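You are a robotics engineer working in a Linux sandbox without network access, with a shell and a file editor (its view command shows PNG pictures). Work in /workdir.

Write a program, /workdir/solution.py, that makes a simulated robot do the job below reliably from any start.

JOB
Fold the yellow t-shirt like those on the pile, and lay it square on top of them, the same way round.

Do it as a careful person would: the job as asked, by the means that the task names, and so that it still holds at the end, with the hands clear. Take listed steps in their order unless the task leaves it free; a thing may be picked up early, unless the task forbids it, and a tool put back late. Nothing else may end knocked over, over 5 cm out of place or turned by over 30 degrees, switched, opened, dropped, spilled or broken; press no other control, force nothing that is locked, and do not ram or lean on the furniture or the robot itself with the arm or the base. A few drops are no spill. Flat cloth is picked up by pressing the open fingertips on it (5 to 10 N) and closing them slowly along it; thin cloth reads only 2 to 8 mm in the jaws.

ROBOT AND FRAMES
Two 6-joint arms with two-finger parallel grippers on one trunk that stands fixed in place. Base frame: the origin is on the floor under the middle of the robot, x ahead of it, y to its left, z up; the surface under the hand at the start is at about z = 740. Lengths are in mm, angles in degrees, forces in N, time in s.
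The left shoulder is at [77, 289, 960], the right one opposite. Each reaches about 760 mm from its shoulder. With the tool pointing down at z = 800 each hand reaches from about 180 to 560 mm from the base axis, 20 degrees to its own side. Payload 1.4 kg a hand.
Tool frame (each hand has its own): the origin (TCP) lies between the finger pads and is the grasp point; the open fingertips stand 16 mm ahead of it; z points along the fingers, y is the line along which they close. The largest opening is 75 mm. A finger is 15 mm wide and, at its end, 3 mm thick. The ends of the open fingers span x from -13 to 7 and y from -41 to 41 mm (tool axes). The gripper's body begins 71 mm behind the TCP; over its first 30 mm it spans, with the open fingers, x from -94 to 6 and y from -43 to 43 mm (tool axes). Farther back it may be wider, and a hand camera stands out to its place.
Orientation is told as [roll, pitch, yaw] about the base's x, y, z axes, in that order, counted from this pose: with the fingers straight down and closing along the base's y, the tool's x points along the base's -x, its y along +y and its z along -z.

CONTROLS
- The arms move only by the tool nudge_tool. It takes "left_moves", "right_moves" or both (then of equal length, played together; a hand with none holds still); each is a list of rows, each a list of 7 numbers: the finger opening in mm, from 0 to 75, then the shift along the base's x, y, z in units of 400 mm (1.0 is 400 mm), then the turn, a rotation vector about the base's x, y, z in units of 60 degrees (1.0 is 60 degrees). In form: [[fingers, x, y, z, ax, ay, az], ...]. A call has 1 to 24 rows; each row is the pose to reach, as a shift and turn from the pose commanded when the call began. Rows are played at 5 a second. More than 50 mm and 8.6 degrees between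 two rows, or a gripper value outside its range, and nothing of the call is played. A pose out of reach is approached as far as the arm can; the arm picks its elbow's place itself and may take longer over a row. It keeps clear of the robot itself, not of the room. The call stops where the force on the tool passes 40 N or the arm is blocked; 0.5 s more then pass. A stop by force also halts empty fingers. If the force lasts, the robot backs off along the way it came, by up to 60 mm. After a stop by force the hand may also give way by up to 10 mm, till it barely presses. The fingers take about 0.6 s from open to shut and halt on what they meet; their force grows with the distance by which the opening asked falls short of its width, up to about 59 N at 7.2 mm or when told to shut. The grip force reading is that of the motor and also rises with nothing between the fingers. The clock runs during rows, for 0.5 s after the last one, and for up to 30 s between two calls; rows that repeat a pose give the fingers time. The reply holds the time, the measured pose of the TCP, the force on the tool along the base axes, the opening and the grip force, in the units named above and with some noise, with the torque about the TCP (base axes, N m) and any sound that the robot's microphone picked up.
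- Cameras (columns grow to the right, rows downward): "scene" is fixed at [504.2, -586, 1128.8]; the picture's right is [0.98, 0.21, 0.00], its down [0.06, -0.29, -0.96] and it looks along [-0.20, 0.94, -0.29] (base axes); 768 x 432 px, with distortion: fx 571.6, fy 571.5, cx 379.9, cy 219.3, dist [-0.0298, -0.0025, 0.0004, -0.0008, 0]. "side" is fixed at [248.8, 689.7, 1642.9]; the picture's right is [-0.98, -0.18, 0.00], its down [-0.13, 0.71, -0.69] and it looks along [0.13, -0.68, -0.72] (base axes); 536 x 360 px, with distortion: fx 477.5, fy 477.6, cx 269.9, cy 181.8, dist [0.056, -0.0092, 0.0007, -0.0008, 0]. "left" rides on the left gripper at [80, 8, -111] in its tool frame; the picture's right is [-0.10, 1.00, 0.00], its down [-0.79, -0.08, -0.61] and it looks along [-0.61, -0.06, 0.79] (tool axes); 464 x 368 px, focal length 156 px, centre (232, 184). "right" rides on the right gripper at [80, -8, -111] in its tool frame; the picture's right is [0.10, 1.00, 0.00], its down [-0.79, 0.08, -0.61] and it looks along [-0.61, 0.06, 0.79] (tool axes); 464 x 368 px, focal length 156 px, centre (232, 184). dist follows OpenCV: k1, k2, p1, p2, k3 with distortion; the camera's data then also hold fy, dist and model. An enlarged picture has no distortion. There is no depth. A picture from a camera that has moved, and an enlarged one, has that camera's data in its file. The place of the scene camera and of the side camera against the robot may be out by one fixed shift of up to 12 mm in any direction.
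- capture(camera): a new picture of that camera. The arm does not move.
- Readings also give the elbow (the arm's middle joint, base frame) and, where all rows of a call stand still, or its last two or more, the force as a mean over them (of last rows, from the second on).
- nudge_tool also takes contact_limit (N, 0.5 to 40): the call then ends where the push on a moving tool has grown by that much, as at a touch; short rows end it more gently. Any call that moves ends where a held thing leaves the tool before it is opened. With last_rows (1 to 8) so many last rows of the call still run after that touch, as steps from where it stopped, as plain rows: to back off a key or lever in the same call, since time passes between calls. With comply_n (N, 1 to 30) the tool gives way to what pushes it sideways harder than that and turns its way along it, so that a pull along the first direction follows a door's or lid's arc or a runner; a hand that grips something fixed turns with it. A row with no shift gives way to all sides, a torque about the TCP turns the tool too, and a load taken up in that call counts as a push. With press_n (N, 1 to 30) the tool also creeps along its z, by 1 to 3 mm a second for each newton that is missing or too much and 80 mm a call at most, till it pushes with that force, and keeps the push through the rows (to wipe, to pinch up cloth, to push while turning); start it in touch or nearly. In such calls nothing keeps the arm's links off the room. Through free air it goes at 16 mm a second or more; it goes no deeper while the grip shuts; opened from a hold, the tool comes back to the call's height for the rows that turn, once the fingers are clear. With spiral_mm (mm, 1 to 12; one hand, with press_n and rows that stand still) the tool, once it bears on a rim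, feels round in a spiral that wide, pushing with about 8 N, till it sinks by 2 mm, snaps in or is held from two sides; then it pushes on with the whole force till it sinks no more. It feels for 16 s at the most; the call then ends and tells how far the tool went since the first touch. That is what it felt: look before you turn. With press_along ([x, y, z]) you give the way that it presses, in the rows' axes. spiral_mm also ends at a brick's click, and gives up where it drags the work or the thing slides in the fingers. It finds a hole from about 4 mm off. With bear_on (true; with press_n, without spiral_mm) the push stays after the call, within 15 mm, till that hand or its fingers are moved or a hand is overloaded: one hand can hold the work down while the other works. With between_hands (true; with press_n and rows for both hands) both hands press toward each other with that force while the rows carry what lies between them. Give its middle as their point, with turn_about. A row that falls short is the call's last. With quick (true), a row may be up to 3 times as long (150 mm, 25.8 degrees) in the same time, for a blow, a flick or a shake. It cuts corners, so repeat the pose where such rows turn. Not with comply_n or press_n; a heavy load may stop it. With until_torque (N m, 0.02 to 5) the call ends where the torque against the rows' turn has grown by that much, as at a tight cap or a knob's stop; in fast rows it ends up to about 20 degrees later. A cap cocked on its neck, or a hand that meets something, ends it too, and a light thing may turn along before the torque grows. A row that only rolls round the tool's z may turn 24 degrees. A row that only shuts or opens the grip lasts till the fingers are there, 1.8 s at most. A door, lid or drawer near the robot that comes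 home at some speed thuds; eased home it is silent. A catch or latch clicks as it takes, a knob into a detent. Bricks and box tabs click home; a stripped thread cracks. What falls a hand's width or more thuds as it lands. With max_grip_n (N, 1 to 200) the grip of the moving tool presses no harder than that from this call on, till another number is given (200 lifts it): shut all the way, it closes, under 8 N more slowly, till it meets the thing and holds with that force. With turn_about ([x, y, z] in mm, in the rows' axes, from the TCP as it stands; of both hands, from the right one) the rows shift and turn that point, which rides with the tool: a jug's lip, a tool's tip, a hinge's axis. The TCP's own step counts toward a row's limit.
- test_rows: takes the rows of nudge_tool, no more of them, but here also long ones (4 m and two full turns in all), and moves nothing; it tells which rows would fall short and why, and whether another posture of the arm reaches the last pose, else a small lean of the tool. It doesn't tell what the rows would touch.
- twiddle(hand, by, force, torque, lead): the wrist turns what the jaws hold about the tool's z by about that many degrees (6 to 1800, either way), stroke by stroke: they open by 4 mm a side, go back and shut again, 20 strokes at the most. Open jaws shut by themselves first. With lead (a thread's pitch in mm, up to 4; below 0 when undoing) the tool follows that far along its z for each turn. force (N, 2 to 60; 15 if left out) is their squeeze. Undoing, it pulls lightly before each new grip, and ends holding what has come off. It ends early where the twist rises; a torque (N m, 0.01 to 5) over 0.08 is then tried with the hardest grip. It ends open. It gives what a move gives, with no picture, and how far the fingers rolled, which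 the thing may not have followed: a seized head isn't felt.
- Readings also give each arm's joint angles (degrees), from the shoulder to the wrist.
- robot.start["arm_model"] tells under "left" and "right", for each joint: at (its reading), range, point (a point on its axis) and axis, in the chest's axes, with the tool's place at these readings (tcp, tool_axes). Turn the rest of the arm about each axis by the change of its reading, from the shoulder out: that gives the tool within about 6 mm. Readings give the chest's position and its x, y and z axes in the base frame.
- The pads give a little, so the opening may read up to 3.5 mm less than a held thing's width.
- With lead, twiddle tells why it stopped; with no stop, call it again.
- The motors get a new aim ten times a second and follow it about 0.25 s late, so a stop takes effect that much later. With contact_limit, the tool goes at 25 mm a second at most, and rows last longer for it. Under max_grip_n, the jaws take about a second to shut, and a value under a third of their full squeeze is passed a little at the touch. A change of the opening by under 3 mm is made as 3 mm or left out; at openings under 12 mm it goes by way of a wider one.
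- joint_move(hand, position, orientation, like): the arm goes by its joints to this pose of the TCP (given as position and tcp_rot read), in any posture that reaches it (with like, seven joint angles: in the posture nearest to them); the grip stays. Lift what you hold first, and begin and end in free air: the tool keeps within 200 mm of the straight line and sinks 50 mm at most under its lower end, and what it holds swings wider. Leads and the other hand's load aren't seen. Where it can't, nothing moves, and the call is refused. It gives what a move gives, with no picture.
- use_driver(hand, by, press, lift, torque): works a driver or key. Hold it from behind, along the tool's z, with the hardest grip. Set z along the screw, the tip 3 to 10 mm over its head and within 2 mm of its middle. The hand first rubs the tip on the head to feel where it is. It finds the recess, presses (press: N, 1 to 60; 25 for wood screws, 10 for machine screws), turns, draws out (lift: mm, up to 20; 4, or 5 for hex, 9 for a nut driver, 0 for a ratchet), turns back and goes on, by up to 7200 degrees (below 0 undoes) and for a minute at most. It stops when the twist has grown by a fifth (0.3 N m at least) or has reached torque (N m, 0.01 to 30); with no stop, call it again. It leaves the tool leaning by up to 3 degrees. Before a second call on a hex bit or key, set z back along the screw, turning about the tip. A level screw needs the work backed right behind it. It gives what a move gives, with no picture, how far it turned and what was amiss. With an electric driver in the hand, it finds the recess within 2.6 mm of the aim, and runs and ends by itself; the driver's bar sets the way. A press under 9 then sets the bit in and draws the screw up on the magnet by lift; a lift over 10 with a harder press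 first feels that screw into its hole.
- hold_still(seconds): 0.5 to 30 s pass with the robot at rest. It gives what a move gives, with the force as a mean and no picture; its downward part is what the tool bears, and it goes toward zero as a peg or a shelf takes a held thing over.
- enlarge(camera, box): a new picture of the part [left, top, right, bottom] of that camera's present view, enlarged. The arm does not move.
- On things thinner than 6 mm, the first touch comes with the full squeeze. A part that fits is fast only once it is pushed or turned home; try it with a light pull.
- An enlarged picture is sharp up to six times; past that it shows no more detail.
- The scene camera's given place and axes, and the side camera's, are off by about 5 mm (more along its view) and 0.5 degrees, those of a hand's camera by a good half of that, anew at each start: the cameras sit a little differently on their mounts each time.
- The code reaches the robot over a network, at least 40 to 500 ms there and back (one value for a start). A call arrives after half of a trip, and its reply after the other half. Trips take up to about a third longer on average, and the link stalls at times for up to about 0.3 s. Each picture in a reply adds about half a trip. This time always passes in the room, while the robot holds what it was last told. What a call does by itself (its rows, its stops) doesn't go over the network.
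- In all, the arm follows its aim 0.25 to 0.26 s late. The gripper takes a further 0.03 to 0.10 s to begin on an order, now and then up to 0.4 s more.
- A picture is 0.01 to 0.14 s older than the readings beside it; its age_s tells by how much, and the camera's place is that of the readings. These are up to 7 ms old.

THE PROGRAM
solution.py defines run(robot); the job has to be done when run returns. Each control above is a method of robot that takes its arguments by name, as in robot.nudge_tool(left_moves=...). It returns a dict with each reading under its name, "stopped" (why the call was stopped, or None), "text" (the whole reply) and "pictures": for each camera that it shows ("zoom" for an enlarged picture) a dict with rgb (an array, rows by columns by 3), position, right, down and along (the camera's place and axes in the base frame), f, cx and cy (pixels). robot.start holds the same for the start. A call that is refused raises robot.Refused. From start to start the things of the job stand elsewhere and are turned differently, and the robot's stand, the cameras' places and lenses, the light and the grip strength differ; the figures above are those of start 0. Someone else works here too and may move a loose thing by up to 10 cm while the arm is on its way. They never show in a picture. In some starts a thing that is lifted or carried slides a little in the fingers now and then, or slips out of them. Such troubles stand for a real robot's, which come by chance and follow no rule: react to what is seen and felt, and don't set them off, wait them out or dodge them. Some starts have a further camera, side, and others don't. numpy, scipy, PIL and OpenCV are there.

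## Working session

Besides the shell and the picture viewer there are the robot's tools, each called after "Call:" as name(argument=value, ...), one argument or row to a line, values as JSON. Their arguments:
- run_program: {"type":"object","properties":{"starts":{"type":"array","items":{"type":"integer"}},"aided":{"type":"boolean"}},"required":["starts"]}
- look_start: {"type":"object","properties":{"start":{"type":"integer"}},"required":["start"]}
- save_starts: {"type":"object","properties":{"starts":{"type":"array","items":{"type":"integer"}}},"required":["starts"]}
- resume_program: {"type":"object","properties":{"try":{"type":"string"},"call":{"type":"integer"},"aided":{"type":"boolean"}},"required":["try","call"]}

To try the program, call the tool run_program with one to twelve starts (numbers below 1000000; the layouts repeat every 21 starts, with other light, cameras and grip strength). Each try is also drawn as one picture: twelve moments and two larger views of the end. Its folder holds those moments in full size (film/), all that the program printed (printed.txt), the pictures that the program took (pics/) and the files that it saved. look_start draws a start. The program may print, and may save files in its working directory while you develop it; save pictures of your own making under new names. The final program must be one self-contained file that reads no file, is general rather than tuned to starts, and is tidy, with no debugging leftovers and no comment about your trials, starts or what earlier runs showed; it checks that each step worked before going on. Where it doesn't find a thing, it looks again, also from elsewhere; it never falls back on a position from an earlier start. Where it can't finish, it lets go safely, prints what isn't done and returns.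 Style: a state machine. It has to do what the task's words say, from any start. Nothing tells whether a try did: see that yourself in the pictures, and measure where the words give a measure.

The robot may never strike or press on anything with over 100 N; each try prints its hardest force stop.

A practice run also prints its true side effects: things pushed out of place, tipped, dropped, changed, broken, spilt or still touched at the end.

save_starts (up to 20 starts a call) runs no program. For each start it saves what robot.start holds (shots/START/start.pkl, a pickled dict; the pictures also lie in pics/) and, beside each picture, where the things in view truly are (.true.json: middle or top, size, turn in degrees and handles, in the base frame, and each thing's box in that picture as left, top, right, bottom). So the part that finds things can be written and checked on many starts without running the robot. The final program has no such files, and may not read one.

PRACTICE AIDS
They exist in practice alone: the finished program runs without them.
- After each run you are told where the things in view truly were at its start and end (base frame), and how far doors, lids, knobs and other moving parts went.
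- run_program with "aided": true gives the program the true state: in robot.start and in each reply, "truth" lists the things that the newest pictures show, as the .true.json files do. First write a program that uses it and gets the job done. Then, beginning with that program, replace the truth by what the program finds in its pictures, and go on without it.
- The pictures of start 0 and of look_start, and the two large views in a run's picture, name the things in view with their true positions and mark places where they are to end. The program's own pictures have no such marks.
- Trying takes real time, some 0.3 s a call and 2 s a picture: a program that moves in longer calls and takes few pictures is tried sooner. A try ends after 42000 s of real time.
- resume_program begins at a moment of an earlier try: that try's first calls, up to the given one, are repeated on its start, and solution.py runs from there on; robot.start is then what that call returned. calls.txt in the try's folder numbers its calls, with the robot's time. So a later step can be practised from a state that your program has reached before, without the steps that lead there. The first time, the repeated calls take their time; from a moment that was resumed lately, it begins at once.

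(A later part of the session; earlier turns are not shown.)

```bash
cd /workdir; sed -n 1,420p solution.py
```

```text
"""Folds the yellow t-shirt like those on the pile and lays it square on top of them.

Both hands lift the open shirt by its middle and lay it down halved, print up. The pile is drawn to where both hands
reach it. The halved shirt is lifted by one side, laid on the pile in thirds and patted smooth. Last, the pile is pushed
back to where it stood. Lengths are in mm, angles in degrees and forces in N, all in the base frame.
"""
from collections import Counter
from contextlib import suppress
from dataclasses import dataclass, replace
from itertools import chain, islice, permutations, takewhile

import cv2
import numpy as np
from scipy import ndimage
from scipy.linalg import block_diag
from scipy.spatial.transform import Rotation

HANDS = ("left", "right")
TABLE = 740.0
UP = np.array([0.0, 0.0, 1.0])
SIDE = {"left": 1, "right": -1}


# ---------------------------------------------------------------- geometry

def axes(heading):
    """Unit vectors along a heading and to its left."""
    c, s = np.cos(np.radians(heading)), np.sin(np.radians(heading))
    return np.array([c, s]), np.array([-s, c])


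def heading_of(d):
    return float(np.degrees(np.arctan2(d[1], d[0])))


def wrap(angle):
    return (angle + 180.0) % 360.0 - 180.0


def above(xy, height):
    return np.array([xy[0], xy[1], TABLE + height])


def from_rpy(rpy):
    return Rotation.from_euler("xyz", rpy, degrees=True).as_matrix() @ np.diag([-1.0, 1.0, -1.0])


def facing(yaw, forward=0.0):
    """Tool pointing down, turned by yaw, with the fingers leaning forward."""
    return from_rpy([0.0, -forward, yaw])


def leaned(rot, toward, angle):
    """The tool tilted so that its fingers lean toward a level direction."""
    axis = np.cross(-UP, [toward[0], toward[1], 0.0]) / np.hypot(toward[0], toward[1])
    return Rotation.from_rotvec(axis * angle, degrees=True).as_matrix() @ rot


def turn_between(a, b):
    return Rotation.from_matrix(b @ a.T).as_rotvec(degrees=True)


def blend(a, b, t):
    return Rotation.from_rotvec(turn_between(a, b) * t, degrees=True).as_matrix() @ a


@dataclass(frozen=True)
class Frame:
    """A place and a heading on the table."""
    origin: np.ndarray
    heading: float

    def at(self, ahead, left):
        u, v = axes(self.heading)
        return self.origin + np.multiply.outer(ahead, u) + np.multiply.outer(left, v)

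    def local(self, xy):
        return (np.asarray(xy)[..., :2] - self.origin) @ np.array(axes(self.heading)).T

    def shifted(self, ahead=0.0, left=0.0):
        return Frame(self.at(ahead, left), self.heading)

    def toward(self, other, t):
        return Frame(self.origin + (other.origin - self.origin) * t,
                     self.heading + wrap(other.heading - self.heading) * t)

    def near(self, other, distance, angle):
        return np.linalg.norm(other.origin - self.origin) < distance and abs(wrap(other.heading - self.heading)) < angle


# -------------------------------------------------------------- kinematics

SHOULDER = {"left": np.array([60.0, 300.0, 960.0]), "right": np.array([60.0, -300.0, 960.0])}
UPPER_ARM, FOREARM, WRIST, ELBOW_OFFSET = 264.0, 252.2, 74.0, 13.75
TIP_AHEAD = 16.0
ROLL_LIMIT = 118.0
LEAST_BEND = 32.0  # a straighter elbow turns friction into large force readings
WRIST_TO_TIP = np.array([44.0, 0.0, 166.3 + TIP_AHEAD])
JOINT_LAG = np.array([0.35, 1.3, 1.05, 1.0, 0.87, 0.9])           # degrees, from friction
JOINT_STIFFNESS = np.array([80.0, 80.0, 60.0, 12.0, 12.0, 12.0])  # N m / rad
JOINT_SAG = np.array([0.0, 0.19, 0.27, 0.0, 0.0, 1.8])            # degrees for each mm a degree lowers the hand
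HAND_WEIGHT_AT = np.array([-35.0, 0.0, -125.0])
CROSSBAR = np.array([[-80.0, -430.0, 805.0], [162.0, 430.0, 862.0]])
TOOL_BALLS = np.array(
    [[0, 25, -16, 12], [0, -25, -16, 12], [88, 0, -137, 22], [45, 0, -136, 12],
     [-44, 0, -146, 34], [-44, 0, -186, 34], [-25, 22, -66, 20], [-25, -22, -66, 20]]
    + [[x, y, -102, 19] for x in (-78, -44, -10) for y in (-27, 27)], float)


def slope(azimuth, elevation):
    a, e = np.radians([azimuth, elevation])
    return np.array([np.cos(a) * np.cos(e), np.sin(a) * np.cos(e), np.sin(e)])


def joints_for(hand, tip, rot):
    """Joint angles that put the fingertips there; a pose too far off overstretches the elbow."""
    wrist = tip - rot @ WRIST_TO_TIP - SHOULDER[hand]
    azimuth, z = heading_of(wrist), rot[:, 2]
    out = slope(azimuth, 0)
    sway = np.degrees(np.arcsin(np.clip(z @ slope(azimuth + 90, 0), -1, 1)))
    down = heading_of([z @ out, -z[2]])
    r, h = (wrist - WRIST * slope(azimuth, -down)) @ np.array([out, UP]).T - [20.0, 0.0]
    cos_bend = (r * r + h * h - UPPER_ARM ** 2 - FOREARM ** 2) / (2 * UPPER_ARM * FOREARM)
    bend = np.arccos(np.clip(cos_bend, -1, 1)) - 2 * max(cos_bend - 1, 0)
    shoulder = 90 - heading_of([r, h]) - heading_of([UPPER_ARM + FOREARM * np.cos(bend), FOREARM * np.sin(bend)])
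    elbow = np.degrees(bend) + ELBOW_OFFSET
    front = slope(azimuth, 90 - down)
    roll = heading_of([-rot[:, 0] @ front, -rot[:, 0] @ np.cross(front, z)])
    return np.array([azimuth, shoulder, elbow, down + 90 - shoulder - elbow, sway, roll])


def links(hand, q):
    """Elbow, end of the forearm, wrist, fingertips and the tool's axes at these joint angles."""
    down = q[1] + q[2] + q[3] - 90
    elbow = SHOULDER[hand] + 20 * slope(q[0], 0) + UPPER_ARM * slope(q[0], 90 - q[1])
    fore = elbow + FOREARM * slope(q[0], 90 - q[1] - q[2] + ELBOW_OFFSET)
    wrist = fore + WRIST * slope(q[0], -down)
    sway, roll = np.radians(q[4:])
    front = slope(q[0], 90 - down)
    z = slope(q[0], -down) * np.cos(sway) + slope(q[0] + 90, 0) * np.sin(sway)
    x = -front * np.cos(roll) - np.cross(front, z) * np.sin(roll)
    rot = np.column_stack([x, np.cross(z, x), z])
    return elbow, fore, wrist, wrist + rot @ WRIST_TO_TIP, rot


def joint_margins(hand, tip, rot):
    """Degrees left to each joint limit and to a stretched elbow."""
    q = joints_for(hand, tip, rot)
    return np.array([118 - q[1], q[1] + 88, q[2] - ELBOW_OFFSET - LEAST_BEND, 175 - q[2],
                     88 - abs(q[3]), 88 - abs(q[4]), ROLL_LIMIT - abs(q[5])])


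def joint_room(hand, tip, rot):
    return joint_margins(hand, tip, rot).min()


def body_balls(hand, tip, rot):
    """Balls (x, y, z, radius) that cover the hand and the forearm."""
    q = joints_for(hand, tip, rot)
    elbow, fore, wrist = links(hand, q)[:3]
    arm = [wrist + 45 * slope(q[0], 180 - q[1] - q[2] - q[3]), (wrist + fore) / 2]
    arm += [elbow + (fore - elbow) * t for t in np.linspace(0, 1, 5)]
    return np.vstack([np.column_stack([tip + TOOL_BALLS[:, :3] @ rot.T, TOOL_BALLS[:, 3]]),
                      np.column_stack([arm, [36, 36, 55, 52, 45, 38, 36]])])


def crossbar_gap(balls):
    outside = np.maximum(np.maximum(CROSSBAR[0] - balls[:, :3], balls[:, :3] - CROSSBAR[1]), 0)
    return (np.linalg.norm(outside, axis=1) - balls[:, 3]).min()


def arms_gap(a, b):
    return (np.linalg.norm(a[:, None, :3] - b[None, :, :3], axis=2) - a[:, None, 3] - b[None, :, 3]).min()


def in_reach(hand, tip, rot, room=5.0):
    """The orientation, rolled back and leaned away from the shoulder as little as it takes to reach the place."""
    limit = ROLL_LIMIT - room - 1
    for angle in range(0, 72, 2):
        tilted = leaned(rot, tip - SHOULDER[hand], angle)
        for _ in range(3):
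            roll = joints_for(hand, tip, tilted)[5]
            if abs(roll) <= limit:
                break
            tilted = tilted @ Rotation.from_euler("z", roll - np.clip(roll, -limit, limit), degrees=True).as_matrix()
        if joint_room(hand, tip, tilted) >= room:
            return tilted
    return rot


def joint_effects(hand, q, point=np.zeros(3)):
    """Turn and shift of a point on the tool (tool axes, from the fingertips) for a degree at each joint."""
    (tip, rot), *moved = (links(hand, q + step)[3:] for step in 0.01 * np.eye(7, 6, -1))
    return np.array([np.r_[turn_between(rot, r), t - tip + (r - rot) @ point] for t, r in moved]).T / 0.01


def give_for(hand, q, force):
    """Joint offsets that make the soft arm put this force on the fingertips."""
    return np.degrees(np.degrees(force @ joint_effects(hand, q)[3:]) / 1000 / JOINT_STIFFNESS)


def reading_error(hand, tip, rot, point=np.zeros(3)):
    """Turn and shift of a point on the tool from where it is read: for each joint's offset, and by the arm's weight."""
    q, true_at = joints_for(hand, tip, rot), joints_for(hand, above([400, SIDE[hand] * 300], 60), facing(0))
    effects, zeroed = joint_effects(hand, q, point), joint_effects(hand, true_at) * (np.arange(6) > 2)[:, None]
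    load = joint_effects(hand, true_at, HAND_WEIGHT_AT)[5] - joint_effects(hand, q, HAND_WEIGHT_AT)[5]
    return effects - zeroed, effects @ (JOINT_SAG * load)


# -------------------------------------------------------------------- arms

@dataclass(frozen=True)
class Pose:
    """Where the fingertips are to be, their opening and their push on what lies below."""
    tip: np.ndarray
    rot: np.ndarray
    gap: float
    push: float = 0.0

    def toward(self, other, t):
        return Pose(self.tip + (other.tip - self.tip) * t, blend(self.rot, other.rot, t),
                    self.gap + (other.gap - self.gap) * t, self.push + (other.push - self.push) * t)

    def same_as(self, other):
        return np.allclose(self.tip, other.tip, atol=1) and np.allclose(self.rot, other.rot, atol=0.01)


class Halted(Exception):
    """A move did not run to its end."""


class Arms:
    """Plays paths of fingertip poses, leading each joint by what friction holds it back."""

    def __init__(self, robot):
        self.robot, self.reading = robot, robot.start
        self.pose, self.sent, self.lead = {}, {}, {}
        self.offsets = {hand: np.zeros(6) for hand in HANDS}
        for hand in HANDS:
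            self.adopt(hand, min(self.opening(hand), 75.0))

    def read(self, hand, gap=0.0):
        rot = from_rpy(self.reading[hand + "_tcp_rot"])
        return Pose(np.array(self.reading[hand + "_position"]) + TIP_AHEAD * rot[:, 2], rot, gap)

    def corrected(self, hand, pose, sign=1):
        """The true pose for a reading; with sign -1, the reading for a true pose."""
        effects, sag = reading_error(hand, pose.tip, pose.rot)
        turn, shift = np.split(sign * (effects @ self.offsets[hand] + sag), 2)
        return replace(pose, tip=pose.tip + shift, rot=Rotation.from_rotvec(turn, degrees=True).as_matrix() @ pose.rot)

    def tip(self, hand):
        return self.corrected(hand, self.read(hand)).tip

    def opening(self, hand):
        return self.reading[hand + "_finger_gap"]

    def adopt(self, hand, gap):
        self.sent[hand] = self.read(hand, gap)
        self.pose[hand] = self.corrected(hand, self.sent[hand])
        self.lead[hand] = np.zeros(6)

    def change(self, hand, shift=(0, 0, 0), **fields):
        return replace(self.pose[hand], **{"tip": self.pose[hand].tip + shift, **fields})

    def move(self, paths, step=40.0, turn=6.5, hold=0):
        """paths: for each hand a pose or a list of poses; the hands pass them together."""
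        paths = {h: p if isinstance(p, list) else [p] for h, p in paths.items()}
        rows = []
        for goals in zip(*paths.values()):
            legs = {h: (self.pose[h], goal) for h, goal in zip(paths, goals)}
            count = self.row_count(legs, step, turn)
            for k in range(1, count + 1):
                aims = {h: self.aim(h, a.toward(b, k / count)) for h, (a, b) in legs.items()}
                jumps = {h: ((rows[-1] if rows else self.sent)[h], aims[h]) for h in aims}
                parts = self.row_count(jumps, 49.0, 8.5)
                rows += [{h: a.toward(b, j / parts) for h, (a, b) in jumps.items()} for j in range(1, parts + 1)]
        rows += rows[-1:] * hold
        for first in range(0, len(rows), 24):
            self.play(rows[first:first + 24])

    @staticmethod
    def row_count(legs, step, turn):
        return int(max(1, *(np.ceil(max(np.linalg.norm(tcp(b) - tcp(a)) / step,
                                        np.linalg.norm(turn_between(a.rot, b.rot)) / turn))
                            for a, b in legs.values())))

    def aim(self, hand, pose):
        """The command that brings the hand to this pose from the one before."""
        readings = (self.corrected(hand, p, -1) for p in (self.pose[hand], pose))
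        before, q = (joints_for(hand, p.tip, in_reach(hand, p.tip, p.rot, 1.5)) for p in readings)
        self.lead[hand] = np.clip(self.lead[hand] + (q - before) / 0.25, -1, 1)
        self.pose[hand] = pose
        q = q + self.lead[hand] * JOINT_LAG + give_for(hand, q, -pose.push * UP)
        q[2] = max(q[2], ELBOW_OFFSET + 14)
        return Pose(*links(hand, q)[3:], pose.gap)

    def play(self, rows):
        moves = {h + "_moves": [[float(x) for x in (row[h].gap, *(tcp(row[h]) - tcp(self.sent[h])) / 400,
                                                    *turn_between(self.sent[h].rot, row[h].rot) / 60)]
                                for row in rows] for h in rows[0]}
        self.reading = self.robot.nudge_tool(**moves)
        self.sent.update(rows[-1])
        if self.reading["stopped"] or "out of reach" in self.reading["text"]:
            for hand in rows[0]:
                self.adopt(hand, rows[-1][hand].gap)
            raise Halted(self.reading["stopped"] or "a pose was out of reach")


def tcp(pose):
    return pose.tip - TIP_AHEAD * pose.rot[:, 2]


# ------------------------------------------------------------------ shapes

class Pattern:
    """A flat shape's outline and printed dots in its own frame (ahead = toward the collar)."""

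    def __init__(self, name, half_outline, dots, height, enough, fit_to=("outline", "dots"), firm=(np.inf, np.inf)):
        self.name, self.enough, self.fit_to = name, enough, fit_to
        half = np.array(half_outline, float)
        self.outline = np.vstack([half, half[::-1] * [1, -1]])
        self.dots, self.height, self.firm = np.array(dots, float), height, firm
        self.radius = np.linalg.norm(half, axis=1).max()

    def to_outline(self, points):
        """Distance to the outline, negative inside."""
        sides = np.roll(self.outline, -1, 0) - self.outline
        rel = points[:, None] - self.outline
        along = np.clip((rel * sides).sum(-1) / np.maximum((sides * sides).sum(-1), 1e-9), 0, 1)
        distance = np.linalg.norm(rel - along[..., None] * sides, axis=-1).min(1)
        spans = (rel[..., 1] > 0) != (rel[..., 1] > sides[:, 1])
        ahead = (rel[..., 0] * sides[:, 1] - rel[..., 1] * sides[:, 0]) * sides[:, 1] < 0
        return np.where((spans & ahead).sum(1) % 2, -distance, distance)

    def to_dots(self, points):
        return (np.linalg.norm(points[:, None] - self.dots[:, :2], axis=-1) - self.dots[:, 2]).min(1)

    def distance(self, points):
        """Distance to the yellow part, negative inside."""
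        distances = {"outline": self.to_outline(points), "dots": -self.to_dots(points)}
        return np.max([distances[part] for part in self.fit_to], axis=0)

    def expected(self, points):
        """+1 where the shape is yellow, below 0 on its dots and just outside it."""
        outside = self.to_outline(points)
        dots = self.to_dots(points)
        return np.where(dots < 0, -4.0, np.where(outside < 0, 1.0 + 2 * (dots < 12), -1.0 * (outside < 30)))

    def covers(self, frame, places):
        """Which of a grid of places lie under or right beside the shape."""
        return self.to_outline(frame.local(places).reshape(-1, 2)).reshape(places.shape[:-1]) < 12

    def keeps_shape(self, points):
        """Which points lie in the part that does not crumple."""
        return np.all(np.abs(points) < self.firm, axis=1)


FOLD_AT = 222.0
SHIRT_EDGE = np.array([[0, 166.3], [262, 165.3], [247, 203.7], [336, 260], [391, 165.7], [432, 64.6],
                       [442, 55.6], [431.5, 31], [428.3, 0]])
SHIRT_DOTS = np.array([[279.7, 24.2, 33.3], [305.7, -23.6, 23.7], [258.4, -32.8, 15.0], [331.6, 15.4, 11.7]])
HALF_LENGTH = (442 - FOLD_AT) / 2
HALVED_EDGE = np.vstack([[FOLD_AT, 166], [262, 166], [300, 215], [345, 215], SHIRT_EDGE[4:]])
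PILE_HALF = np.array([114.5, 94.5])
PILE_EDGE = [[-116, 0], [-113, 70], [-101, 88], [84, 91], [95, 61], [105, 51], [97, 27], [94, 0]]
STACK_EDGE = [[-115, 0], [-115, 70], [-108, 92], [88, 92], [100, 61], [109, 52], [102, 27], [99, 0]]
FLAT = Pattern("shirt", SHIRT_EDGE - [FOLD_AT, 0], SHIRT_DOTS - [FOLD_AT, 0, 0], 3.0, 0.8)
HALVED = Pattern("halved shirt", HALVED_EDGE - [FOLD_AT + HALF_LENGTH, 0], SHIRT_DOTS - [FOLD_AT + HALF_LENGTH, 0, 0],
                 12.0, 0.5, firm=[150, 115])
PILE = Pattern("pile", PILE_EDGE, SHIRT_DOTS - [332.5, -1.5, 0], 33.0, 0.8)
STACK = Pattern("pile", STACK_EDGE, HALVED.dots, 55.0, 0.35, fit_to=["outline"])
PRINT = Pattern("print", STACK_EDGE, HALVED.dots, 66.0, 0.5, fit_to=["dots"])


# ------------------------------------------------------------------ vision

class View:
    """A hand camera's picture, sorted into yellow cloth, the robot's dark parts and the rest."""

    def __init__(self, hand, picture, pose):
        self.hand, self.position = hand, np.array(picture["position"], float)
        joints, self.sag = reading_error(hand, pose.tip, pose.rot, (self.position - pose.tip) @ pose.rot)
        self.effects = np.hstack([joints, block_diag(pose.rot, pose.rot)])
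        self.axes = np.column_stack([picture["right"], picture["down"], picture["along"]])
        self.focal, self.centre = picture["f"], np.array([picture["cx"], picture["cy"]]) - 0.5
        rgb = cv2.GaussianBlur(np.asarray(picture["rgb"], np.float32), (0, 0), 0.7)
        red, green, blue = np.moveaxis(rgb, -1, 0)
        tint, light = np.minimum(red, 1.2 * green) - blue, rgb.max(-1)
        core = ndimage.binary_opening((tint > 0.42 * light + 6) & (green > 0.62 * red))
        high, low = ndimage.maximum_filter(tint * core, 7), np.minimum(ndimage.minimum_filter(tint, 7), 0)
        self.tint = (tint - low) / np.maximum(high - low, 1) * ndimage.binary_dilation(core, iterations=3)
        self.yellow = core | (self.tint > 0.5)
        usual = np.median(light[core]) if core.any() else 120.0
        self.dark = ndimage.binary_dilation((light < 0.45 * usual) & ~self.yellow, iterations=2)
        self.edges, self.outward = self.border()

    def camera(self, error):
        """Place and axes of the camera, given its turn and shift from the reading."""
        turn, shift = np.split(error + self.sag, 2)
        return self.position + shift, Rotation.from_rotvec(turn, degrees=True).as_matrix() @ self.axes

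    def ground(self, camera, pixels, height):
        position, turn = camera
        rays = np.column_stack([(pixels - self.centre) / self.focal, np.ones(len(pixels))]) @ turn.T
        return position[:2] + rays[:, :2] * (TABLE + height - position[2]) / np.minimum(rays[:, 2:], -0.05)

    def evidence(self, camera, xy, height):
        """For a grid of places: +1 where the picture shows yellow, -1 where it does not, 0 where it cannot tell."""
        position, turn = camera
        local = (np.dstack([xy, np.full(xy.shape[:2], TABLE + height)]) - position) @ turn
        pixels = np.clip(self.centre + self.focal * local[..., :2] / np.maximum(local[..., 2:], 1e-3), -9, 9999)
        picture = np.where(self.yellow, 1, np.where(self.dark, 0, -1)).astype(np.float32)
        return cv2.remap(picture, pixels.astype(np.float32), None, cv2.INTER_LINEAR)

    def border(self):
        """Pixels, to a fraction, where the cloth ends on something other than the robot, and the way out of it."""
        points, slopes = [], [ndimage.gaussian_filter(self.tint, 1.0, order) for order in ((0, 1), (1, 0))]
        for down, right in ((1, 0), (0, 1)):
            rows, cols = np.nonzero(np.diff(self.yellow, axis=right))
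```

Call:
run_program(
  starts=[52511,63011,52504,52505,52506,52507,52508,52509,52512,52513,52519,63016],
)

```text
start 52511: the program ran to its end; ended at 270 s after 98 calls; force stops 1, the hardest at 40 N; side effects: none; picture: runs/045_start52511/film.png
truly, at the start (base frame, mm): yellow t-shirt middle [507.0, 160.0, 742.0], its own corners (two of the hem, then the upper outer ends) [[230.0, 227.0, 742.0], [355.0, -81.0, 742.0], [708.0, -30.0, 742.0], [518.0, 437.0, 742.0]], the middle of its top edge [695.0, 237.0, 742.0], 100% lying open; folded yellow t-shirt middle [539.0, -257.0, 771.0], turned -78.0 degrees; folded yellow t-shirt middle [538.0, -248.0, 750.0], turned -81.0 degrees
truly, at the end (base frame, mm): yellow t-shirt middle [534.0, -218.0, 792.0], its own corners (two of the hem, then the upper outer ends) [[607.0, -216.0, 783.0], [630.0, -236.0, 783.0], [559.0, -173.0, 791.0], [560.0, -265.0, 783.0]], the middle of its top edge [650.0, -196.0, 783.0], 29% lying open; folded yellow t-shirt middle [546.0, -221.0, 771.0], turned -79.0 degrees; folded yellow t-shirt middle [548.0, -218.0, 750.0], turned -83.0 degrees

start 63011: the program ran to its end; ended at 255 s after 93 calls; force stops 0; side effects: none; picture: runs/045_start63011/film.png
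truly, at the start (base frame, mm): yellow t-shirt middle [507.0, 160.0, 742.0], its own corners (two of the hem, then the upper outer ends) [[230.0, 227.0, 742.0], [355.0, -81.0, 742.0], [708.0, -30.0, 742.0], [518.0, 437.0, 742.0]], the middle of its top edge [695.0, 237.0, 742.0], 100% lying open; folded yellow t-shirt middle [539.0, -257.0, 771.0], turned -78.0 degrees; folded yellow t-shirt middle [538.0, -248.0, 750.0], turned -81.0 degrees
truly, at the end (base frame, mm): yellow t-shirt middle [514.0, -245.0, 792.0], its own corners (two of the hem, then the upper outer ends) [[582.0, -267.0, 783.0], [618.0, -304.0, 783.0], [559.0, -231.0, 791.0], [518.0, -300.0, 783.0]], the middle of its top edge [631.0, -234.0, 783.0], 29% lying open; folded yellow t-shirt middle [527.0, -249.0, 771.0], turned -89.0 degrees; folded yellow t-shirt middle [527.0, -254.0, 750.0], turned -91.0 degrees

start 52504: the program ran to its end; ended at 240 s after 87 calls; force stops 0; side effects: none; picture: runs/045_start52504/film.png
truly, at the start (base frame, mm): yellow t-shirt middle [501.0, 123.0, 742.0], its own corners (two of the hem, then the upper outer ends) [[299.0, 324.0, 742.0], [246.0, -5.0, 742.0], [575.0, -144.0, 743.0], [654.0, 354.0, 743.0]], the middle of its top edge [701.0, 91.0, 742.0], 100% lying open; folded yellow t-shirt middle [365.0, -300.0, 771.0], turned -57.0 degrees; folded yellow t-shirt middle [360.0, -301.0, 750.0], turned -59.0 degrees
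truly, at the end (base frame, mm): yellow t-shirt middle [366.0, -299.0, 793.0], its own corners (two of the hem, then the upper outer ends) [[462.0, -270.0, 783.0], [467.0, -287.0, 783.0], [356.0, -254.0, 792.0], [417.0, -337.0, 783.0]], the middle of its top edge [464.0, -249.0, 791.0], 27% lying open; folded yellow t-shirt middle [366.0, -302.0, 771.0], turned -63.0 degrees; folded yellow t-shirt middle [373.0, -301.0, 750.0], turned -66.0 degrees

start 52505: the program ran to its end; ended at 263 s after 91 calls; force stops 0; side effects: none; picture: runs/045_start52505/film.png
truly, at the start (base frame, mm): yellow t-shirt middle [492.0, 46.0, 742.0], its own corners (two of the hem, then the upper outer ends) [[278.0, 235.0, 742.0], [245.0, -96.0, 742.0], [581.0, -216.0, 743.0], [631.0, 286.0, 743.0]], the middle of its top edge [694.0, 26.0, 742.0], 100% lying open; folded yellow t-shirt middle [551.0, -382.0, 771.0], turned -108.0 degrees; folded yellow t-shirt middle [550.0, -377.0, 750.0], turned -110.0 degrees
truly, at the end (base frame, mm): yellow t-shirt middle [537.0, -357.0, 793.0], its own corners (two of the hem, then the upper outer ends) [[625.0, -395.0, 783.0], [641.0, -420.0, 783.0], [565.0, -330.0, 792.0], [510.0, -401.0, 783.0]], the middle of its top edge [647.0, -368.0, 792.0], 27% lying open; folded yellow t-shirt middle [555.0, -362.0, 771.0], turned -101.0 degrees; folded yellow t-shirt middle [551.0, -371.0, 750.0], turned -104.0 degrees

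start 52506: the program ran to its end; ended at 218 s after 79 calls; force stops 0; side effects: none; picture: runs/045_start52506/film.png
truly, at the start (base frame, mm): yellow t-shirt middle [480.0, 128.0, 742.0], its own corners (two of the hem, then the upper outer ends) [[249.0, 295.0, 742.0], [248.0, -38.0, 742.0], [594.0, -125.0, 743.0], [595.0, 380.0, 743.0]], the middle of its top edge [683.0, 127.0, 742.0], 100% lying open; folded yellow t-shirt middle [318.0, -354.0, 771.0], turned -73.0 degrees; folded yellow t-shirt middle [316.0, -347.0, 750.0], turned -75.0 degrees
truly, at the end (base frame, mm): yellow t-shirt middle [303.0, -367.0, 794.0], its own corners (two of the hem, then the upper outer ends) [[391.0, -351.0, 783.0], [413.0, -365.0, 783.0], [315.0, -323.0, 800.0], [311.0, -396.0, 783.0]], the middle of its top edge [408.0, -328.0, 786.0], 26% lying open; folded yellow t-shirt middle [322.0, -360.0, 771.0], turned -76.0 degrees; folded yellow t-shirt middle [328.0, -350.0, 750.0], turned -78.0 degrees

start 52507: the program ran to its end; ended at 202 s after 73 calls; force stops 0; side effects: none; picture: runs/045_start52507/film.png
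truly, at the start (base frame, mm): yellow t-shirt middle [473.0, 79.0, 742.0], its own corners (two of the hem, then the upper outer ends) [[238.0, 240.0, 742.0], [245.0, -93.0, 742.0], [593.0, -171.0, 743.0], [582.0, 334.0, 743.0]], the middle of its top edge [676.0, 83.0, 742.0], 100% lying open; folded yellow t-shirt middle [430.0, -318.0, 771.0], turned -117.0 degrees; folded yellow t-shirt middle [428.0, -309.0, 750.0], turned -120.0 degrees
truly, at the end (base frame, mm): yellow t-shirt middle [415.0, -307.0, 792.0], its own corners (two of the hem, then the upper outer ends) [[467.0, -375.0, 783.0], [485.0, -409.0, 783.0], [463.0, -290.0, 791.0], [375.0, -356.0, 783.0]], the middle of its top edge [511.0, -363.0, 786.0], 27% lying open; folded yellow t-shirt middle [425.0, -316.0, 771.0], turned -124.0 degrees; folded yellow t-shirt middle [423.0, -309.0, 750.0], turned -126.0 degrees

start 52508: the program ran to its end; ended at 259 s after 97 calls; force stops 0; side effects: none; picture: runs/045_start52508/film.png
truly, at the start (base frame, mm): yellow t-shirt middle [501.0, 146.0, 742.0], its own corners (two of the hem, then the upper outer ends) [[250.0, 281.0, 742.0], [293.0, -49.0, 742.0], [647.0, -90.0, 743.0], [582.0, 411.0, 743.0]], the middle of its top edge [702.0, 172.0, 742.0], 100% lying open; folded yellow t-shirt middle [453.0, -330.0, 771.0], turned -88.0 degrees; folded yellow t-shirt middle [451.0, -327.0, 750.0], turned -91.0 degrees
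truly, at the end (base frame, mm): yellow t-shirt middle [435.0, -330.0, 795.0], its own corners (two of the hem, then the upper outer ends) [[520.0, -332.0, 783.0], [526.0, -371.0, 786.0], [493.0, -306.0, 795.0], [427.0, -320.0, 783.0]], the middle of its top edge [541.0, -323.0, 783.0], 27% lying open; folded yellow t-shirt middle [451.0, -325.0, 771.0], turned -94.0 degrees; folded yellow t-shirt middle [449.0, -328.0, 750.0], turned -95.0 degrees

start 52509: the program ran to its end; ended at 267 s after 100 calls; force stops 1, the hardest at 40 N; side effects: none; picture: runs/045_start52509/film.png
truly, at the start (base frame, mm): yellow t-shirt middle [472.0, 26.0, 742.0], its own corners (two of the hem, then the upper outer ends) [[209.0, 136.0, 742.0], [284.0, -188.0, 742.0], [641.0, -193.0, 743.0], [527.0, 298.0, 743.0]], the middle of its top edge [670.0, 72.0, 742.0], 100% lying open; folded yellow t-shirt middle [426.0, -308.0, 771.0], turned -86.0 degrees; folded yellow t-shirt middle [427.0, -303.0, 750.0], turned -89.0 degrees
truly, at the end (base frame, mm): yellow t-shirt middle [408.0, -299.0, 792.0], its own corners (two of the hem, then the upper outer ends) [[504.0, -296.0, 783.0], [500.0, -336.0, 783.0], [424.0, -278.0, 791.0], [430.0, -350.0, 783.0]], the middle of its top edge [521.0, -297.0, 784.0], 30% lying open; folded yellow t-shirt middle [416.0, -294.0, 771.0], turned -90.0 degrees; folded yellow t-shirt middle [419.0, -294.0, 750.0], turned -94.0 degrees

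start 52512: the program ran to its end; ended at 227 s after 79 calls; force stops 0; side effects: none; picture: runs/045_start52512/film.png
truly, at the start (base frame, mm): yellow t-shirt middle [485.0, 157.0, 742.0], its own corners (two of the hem, then the upper outer ends) [[276.0, 351.0, 742.0], [235.0, 20.0, 742.0], [568.0, -107.0, 743.0], [630.0, 394.0, 743.0]], the middle of its top edge [686.0, 133.0, 742.0], 100% lying open; folded yellow t-shirt middle [453.0, -314.0, 771.0], turned -116.0 degrees; folded yellow t-shirt middle [451.0, -305.0, 750.0], turned -118.0 degrees
truly, at the end (base frame, mm): yellow t-shirt middle [428.0, -297.0, 792.0], its own corners (two of the hem, then the upper outer ends) [[469.0, -354.0, 783.0], [496.0, -370.0, 783.0], [465.0, -270.0, 797.0], [404.0, -329.0, 783.0]], the middle of its top edge [521.0, -370.0, 783.0], 29% lying open; folded yellow t-shirt middle [440.0, -311.0, 771.0], turned -125.0 degrees; folded yellow t-shirt middle [438.0, -304.0, 750.0], turned -127.0 degrees

start 52513: the program ran to its end; ended at 204 s after 71 calls; force stops 0; side effects: none; picture: runs/045_start52513/film.png
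truly, at the start (base frame, mm): yellow t-shirt middle [541.0, -59.0, 742.0], its own corners (two of the hem, then the upper outer ends) [[301.0, 95.0, 742.0], [319.0, -238.0, 742.0], [670.0, -304.0, 743.0], [642.0, 199.0, 743.0]], the middle of its top edge [744.0, -48.0, 742.0], 100% lying open; folded yellow t-shirt middle [385.0, -458.0, 771.0], turned -117.0 degrees; folded yellow t-shirt middle [383.0, -449.0, 750.0], turned -120.0 degrees
truly, at the end (base frame, mm): yellow t-shirt middle [363.0, -437.0, 793.0], its own corners (two of the hem, then the upper outer ends) [[447.0, -497.0, 783.0], [426.0, -543.0, 787.0], [397.0, -417.0, 791.0], [349.0, -482.0, 783.0]], the middle of its top edge [447.0, -497.0, 794.0], 28% lying open; folded yellow t-shirt middle [370.0, -449.0, 771.0], turned -124.0 degrees; folded yellow t-shirt middle [368.0, -441.0, 750.0], turned -126.0 degrees

start 52519: the program ran to its end; ended at 262 s after 86 calls; force stops 0; side effects: none; picture: runs/045_start52519/film.png
truly, at the start (base frame, mm): yellow t-shirt middle [463.0, 18.0, 742.0], its own corners (two of the hem, then the upper outer ends) [[201.0, 131.0, 742.0], [273.0, -194.0, 742.0], [630.0, -203.0, 743.0], [520.0, 289.0, 743.0]], the middle of its top edge [661.0, 62.0, 742.0], 100% lying open; folded yellow t-shirt middle [474.0, -481.0, 771.0], turned -77.0 degrees; folded yellow t-shirt middle [473.0, -472.0, 750.0], turned -79.0 degrees
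truly, at the end (base frame, mm): yellow t-shirt middle [463.0, -460.0, 792.0], its own corners (two of the hem, then the upper outer ends) [[537.0, -468.0, 783.0], [578.0, -490.0, 783.0], [492.0, -414.0, 791.0], [486.0, -512.0, 783.0]], the middle of its top edge [578.0, -436.0, 783.0], 28% lying open; folded yellow t-shirt middle [484.0, -463.0, 771.0], turned -81.0 degrees; folded yellow t-shirt middle [486.0, -459.0, 750.0], turned -85.0 degrees

start 63016: the program ran to its end; ended at 263 s after 86 calls; force stops 1, the hardest at 40 N; side effects: none; picture: runs/045_start63016/film.png
truly, at the start (base frame, mm): yellow t-shirt middle [471.0, 116.0, 742.0], its own corners (two of the hem, then the upper outer ends) [[214.0, 239.0, 742.0], [272.0, -88.0, 742.0], [628.0, -112.0, 743.0], [540.0, 384.0, 743.0]], the middle of its top edge [671.0, 151.0, 742.0], 100% lying open; folded yellow t-shirt middle [344.0, -319.0, 771.0], turned -120.0 degrees; folded yellow t-shirt middle [342.0, -310.0, 750.0], turned -122.0 degrees
truly, at the end (base frame, mm): yellow t-shirt middle [318.0, -302.0, 792.0], its own corners (two of the hem, then the upper outer ends) [[371.0, -365.0, 783.0], [366.0, -409.0, 783.0], [365.0, -302.0, 792.0], [289.0, -339.0, 783.0]], the middle of its top edge [408.0, -372.0, 783.0], 29% lying open; folded yellow t-shirt middle [329.0, -305.0, 771.0], turned -130.0 degrees; folded yellow t-shirt middle [327.0, -299.0, 750.0], turned -132.0 degrees
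```

```bash
cd /workdir; cat > dev/truth_045.txt <<'E'
52511 534 -218 792 650 -196 546 -221 -79 548 -218 -83
63011 514 -245 792 631 -234 527 -249 -89 527 -254 -91
52504 366 -299 793 464 -249 366 -302 -63 373 -301 -66
52505 537 -357 793 647 -368 555 -362 -101 551 -371 -104
52506 303 -367 794 408 -328 322 -360 -76 328 -350 -78
52507 415 -307 792 511 -363 425 -316 -124 423 -309 -126
52508 435 -330 795 541 -323 451 -325 -94 449 -328 -95
52509 408 -299 792 521 -297 416 -294 -90 419 -294 -94
52512 428 -297 792 521 -370 440 -311 -125 438 -304 -127
52513 363 -437 793 447 -497 370 -449 -124 368 -441 -126
52519 463 -460 792 578 -436 484 -463 -81 486 -459 -85
63016 318 -302 792 408 -372 329 -305 -130 327 -299 -132
E
export OMP_NUM_THREADS=1 OPENBLAS_NUM_THREADS=1; for d in runs/045_start*; do echo "== $d"; cat $d/printed.txt; done; cat dev/rp.py; time python3 dev/rp.py 045
```

```text
== runs/045_start52504
== runs/045_start52505
== runs/045_start52506
== runs/045_start52507
== runs/045_start52508
== runs/045_start52509
== runs/045_start52511
== runs/045_start52512
== runs/045_start52513
== runs/045_start52519
== runs/045_start63011
== runs/045_start63016
"""replay an unaided run's pictures through its own solution.py: rp.py RUN  (end truth pasted in dev/truth_RUN.txt)"""
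import sys,glob,json,re,pickle,types,os,cv2,numpy as np
run=sys.argv[1]; only=sys.argv[2:]
TR={int(l.split()[0]):[float(x) for x in l.split()[1:]] for l in open(f'/workdir/dev/truth_{run}.txt') if l.strip()}
st=pickle.load(open('/workdir/shots/0/start.pkl','rb')); tiles=[]
for d in sorted(glob.glob(f'/workdir/runs/{run}_start*'),key=lambda s:int(s.split('start')[-1])):
    n=int(d.split('start')[-1])
    if only and str(n) not in only: continue
    m=types.ModuleType('m'); sys.modules['m']=m; exec(open(d+'/solution.py').read(),m.__dict__)
    def cam(p): return np.array(p['position']),np.column_stack([p['right'],p['down'],p['along']])
    MOUNT={}
    for h in m.HANDS:
        R=m.from_rpy(st[h+'_tcp_rot']); c,A=cam(st['pictures'][h]); MOUNT[h]=R.T@(c-np.array(st[h+'_position'])),R.T@A
    def load(f):
        p=json.load(open(f[:-3]+'json')); p['rgb']=cv2.imread(f)[:,:,::-1]; return p
    Q={h:sorted(glob.glob(f'{d}/pics/*_{h}.png')) for h in m.HANDS}
    class R:
        Refused=KeyError; start=st
    log=[]
    class J(m.Job):
        def view(s,h,reply=None):
            p=load(Q[h].pop(0)); c,A=cam(p); u,_,v=np.linalg.svd(A@MOUNT[h][1].T); Rt=u@v
            V=m.View(h,p,m.Pose(c-Rt@MOUNT[h][0]+16*Rt[:,2],Rt,0)); V.rgb=p['rgb']; s.last=V; return V
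        def look(s,*hs): return [s.view(h) for h in hs]
        def locate(s,pat,*a):
            F=m.Job.locate(s,pat,*a); log.append(f'{pat.name[:4]}'+('(%.0f %.0f %.0f)'%(*F.origin,F.heading) if F else '(None)')); return F
        def smooth(s):
            pickle.dump((s.pile.origin,s.pile.heading,s.eyes.errors,s.eyes.certainty),open(d+'/pre.pkl','wb')); return m.Job.smooth(s)
        travel=press=let_go=carry=lambda *a,**k:None
        pinch=lambda *a:True; spread=lambda s:72.; near_down=lambda s,g:{h:np.zeros(3) for h in g}
    j=J(R); j.arms.move=lambda *a,**k:None
    try: j.run()
    except IndexError: log.append('OUT OF PICTURES')
    while Q['right']: j.view('right'); log.append('LEFT OVER')
    if only: print(n,*log,'home',j.home)
    cx,cy,cz,nx,ny,x1,y1,a1,x2,y2,a2=TR[n][:11]
    s0=json.load(open(glob.glob(f'/workdir/shots/{n%21}/pics/*.true.json')[0])) if 0 else None
    T,L=m.Frame(np.array([x1,y1]),a1+90),m.Frame(np.array([x2,y2]),a2+90); V=j.last
    S,_=j.eyes.fit([V],m.STACK,T); P,ag=j.eyes.fit([V],m.PRINT,S)
    cells=m.grid(np.arange(175,-175,-1.),np.arange(175,-175,-1.)); pos,turn=j.eyes.camera(V)
    loc=(np.dstack([T.at(cells[...,0],cells[...,1]),np.full(cells.shape[:2],800.)])-pos)@turn
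    o=cv2.remap(np.ascontiguousarray(V.rgb),(V.centre+V.focal*loc[...,:2]/loc[...,2:]).astype(np.float32),None,cv2.INTER_CUBIC)[:,:,::-1]
    o=np.clip(o*1.2,0,255).astype(np.uint8).copy(); cv2.polylines(o,[(175-m.PILE_CORNERS)[:,::-1].round().astype(np.int32)],True,(255,120,0),1)
    cv2.putText(o,f'{n} L{n%21}',(4,14),0,0.5,(0,0,255)); tiles.append(o)
    H=[(457,-405,23),(476,-457,19),(332,-359,22),(376,-317,16),(360,-301,31),(550,-377,-20),(316,-347,15),(428,-309,-30),(451,-327,-1),(427,-303,1),(432,-445,8),(538,-248,9),(451,-305,-28),(383,-449,-30),(449,-394,6),(482,-487,19),(342,-310,-32),(463,-368,-27),(407,-446,5),(473,-472,11),(442,-390,-7)][n%21]
    yel=V.evidence((pos,turn),T.at(cells[...,0],cells[...,1]),58)>0; yel=m.ndimage.binary_opening(yel,iterations=2); lab,k=m.ndimage.label(yel); yel=lab==np.bincount(lab[lab>0]).argmax()
    c=cells[yel]; size=np.ptp(c,axis=0)
    print(n,'L%d'%(n%21),'mid',T.local([cx,cy]).round(),'z',cz,'neck',T.local([nx,ny]).round(),'print turn %.0f fit %.2f'%(m.wrap(P.heading-T.heading),ag),'seen size',size,'over %.0f'%j.eyes.overhang(V,T),'| pile off %.0f mm %.0f deg'%(np.hypot(x2-H[0],y2-H[1]),L.heading-H[2]),'| pushes',j.attempts['push the pile back'],*[l for l in log if 'None' in l or l.isupper()],open(d+'/printed.txt').read().strip(),flush=True)
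while len(tiles)%6: tiles.append(tiles[0]*0)
cv2.imwrite('/workdir/dev/t.png',np.vstack([np.hstack(tiles[i:i+6]) for i in range(0,len(tiles),6)]))
52504 L4 mid [1. 3.] z 793.0 neck [111.   3.] print turn -4 fit 0.95 seen size [224. 182.] over 2 | pile off 13 mm -7 deg | pushes 2 
52505 L5 mid [-19.   1.] z 793.0 neck [91. 12.] print turn -1 fit 0.92 seen size [205. 183.] over -2 | pile off 6 mm 6 deg | pushes 4 
52506 L6 mid [-20.  -2.] z 794.0 neck [91. 10.] print turn 4 fit 0.98 seen size [219. 181.] over 14 | pile off 12 mm -3 deg | pushes 2 
52507 L7 mid [-13.   2.] z 792.0 neck [98.  9.] print turn 1 fit 0.93 seen size [223. 187.] over 4 | pile off 5 mm -6 deg | pushes 1 
52508 L8 mid [-16.  -6.] z 795.0 neck [90.  8.] print turn -3 fit 0.98 seen size [217. 200.] over 14 | pile off 2 mm -4 deg | pushes 3 
52509 L9 mid [-8. -5.] z 792.0 neck [105.  -3.] print turn -2 fit 1.00 seen size [224. 201.] over 14 | pile off 12 mm -5 deg | pushes 4 
52511 L11 mid [-11.   5.] z 792.0 neck [107.   5.] print turn 1 fit 1.00 seen size [217. 192.] over 2 | pile off 32 mm -2 deg | pushes 5 
52512 L12 mid [-18.   5.] z 792.0 neck [100.  -2.] print turn -2 fit 1.00 seen size [222. 200.] over 8 | pile off 13 mm -9 deg | pushes 2 
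52513 L13 mid [-13.   6.] z 793.0 neck [91.  3.] print turn -3 fit 0.96 seen size [222. 194.] over 4 | pile off 17 mm -6 deg | pushes 2 
52519 L19 mid [-20.   6.] z 792.0 neck [97. 12.] print turn 1 fit 1.00 seen size [221. 185.] over 14 | pile off 18 mm -6 deg | pushes 3 
63011 L11 mid [-13.   4.] z 792.0 neck [104.  13.] print turn 2 fit 1.00 seen size [215. 200.] over 8 | pile off 13 mm -10 deg | pushes 3 
63016 L16 mid [-10.  -5.] z 792.0 neck [104.  -1.] print turn -1 fit 1.00 seen size [224. 196.] over 14 | pile off 19 mm -10 deg | pushes 3 
real	2m8.675s
user	2m5.259s
sys	0m2.837s
```

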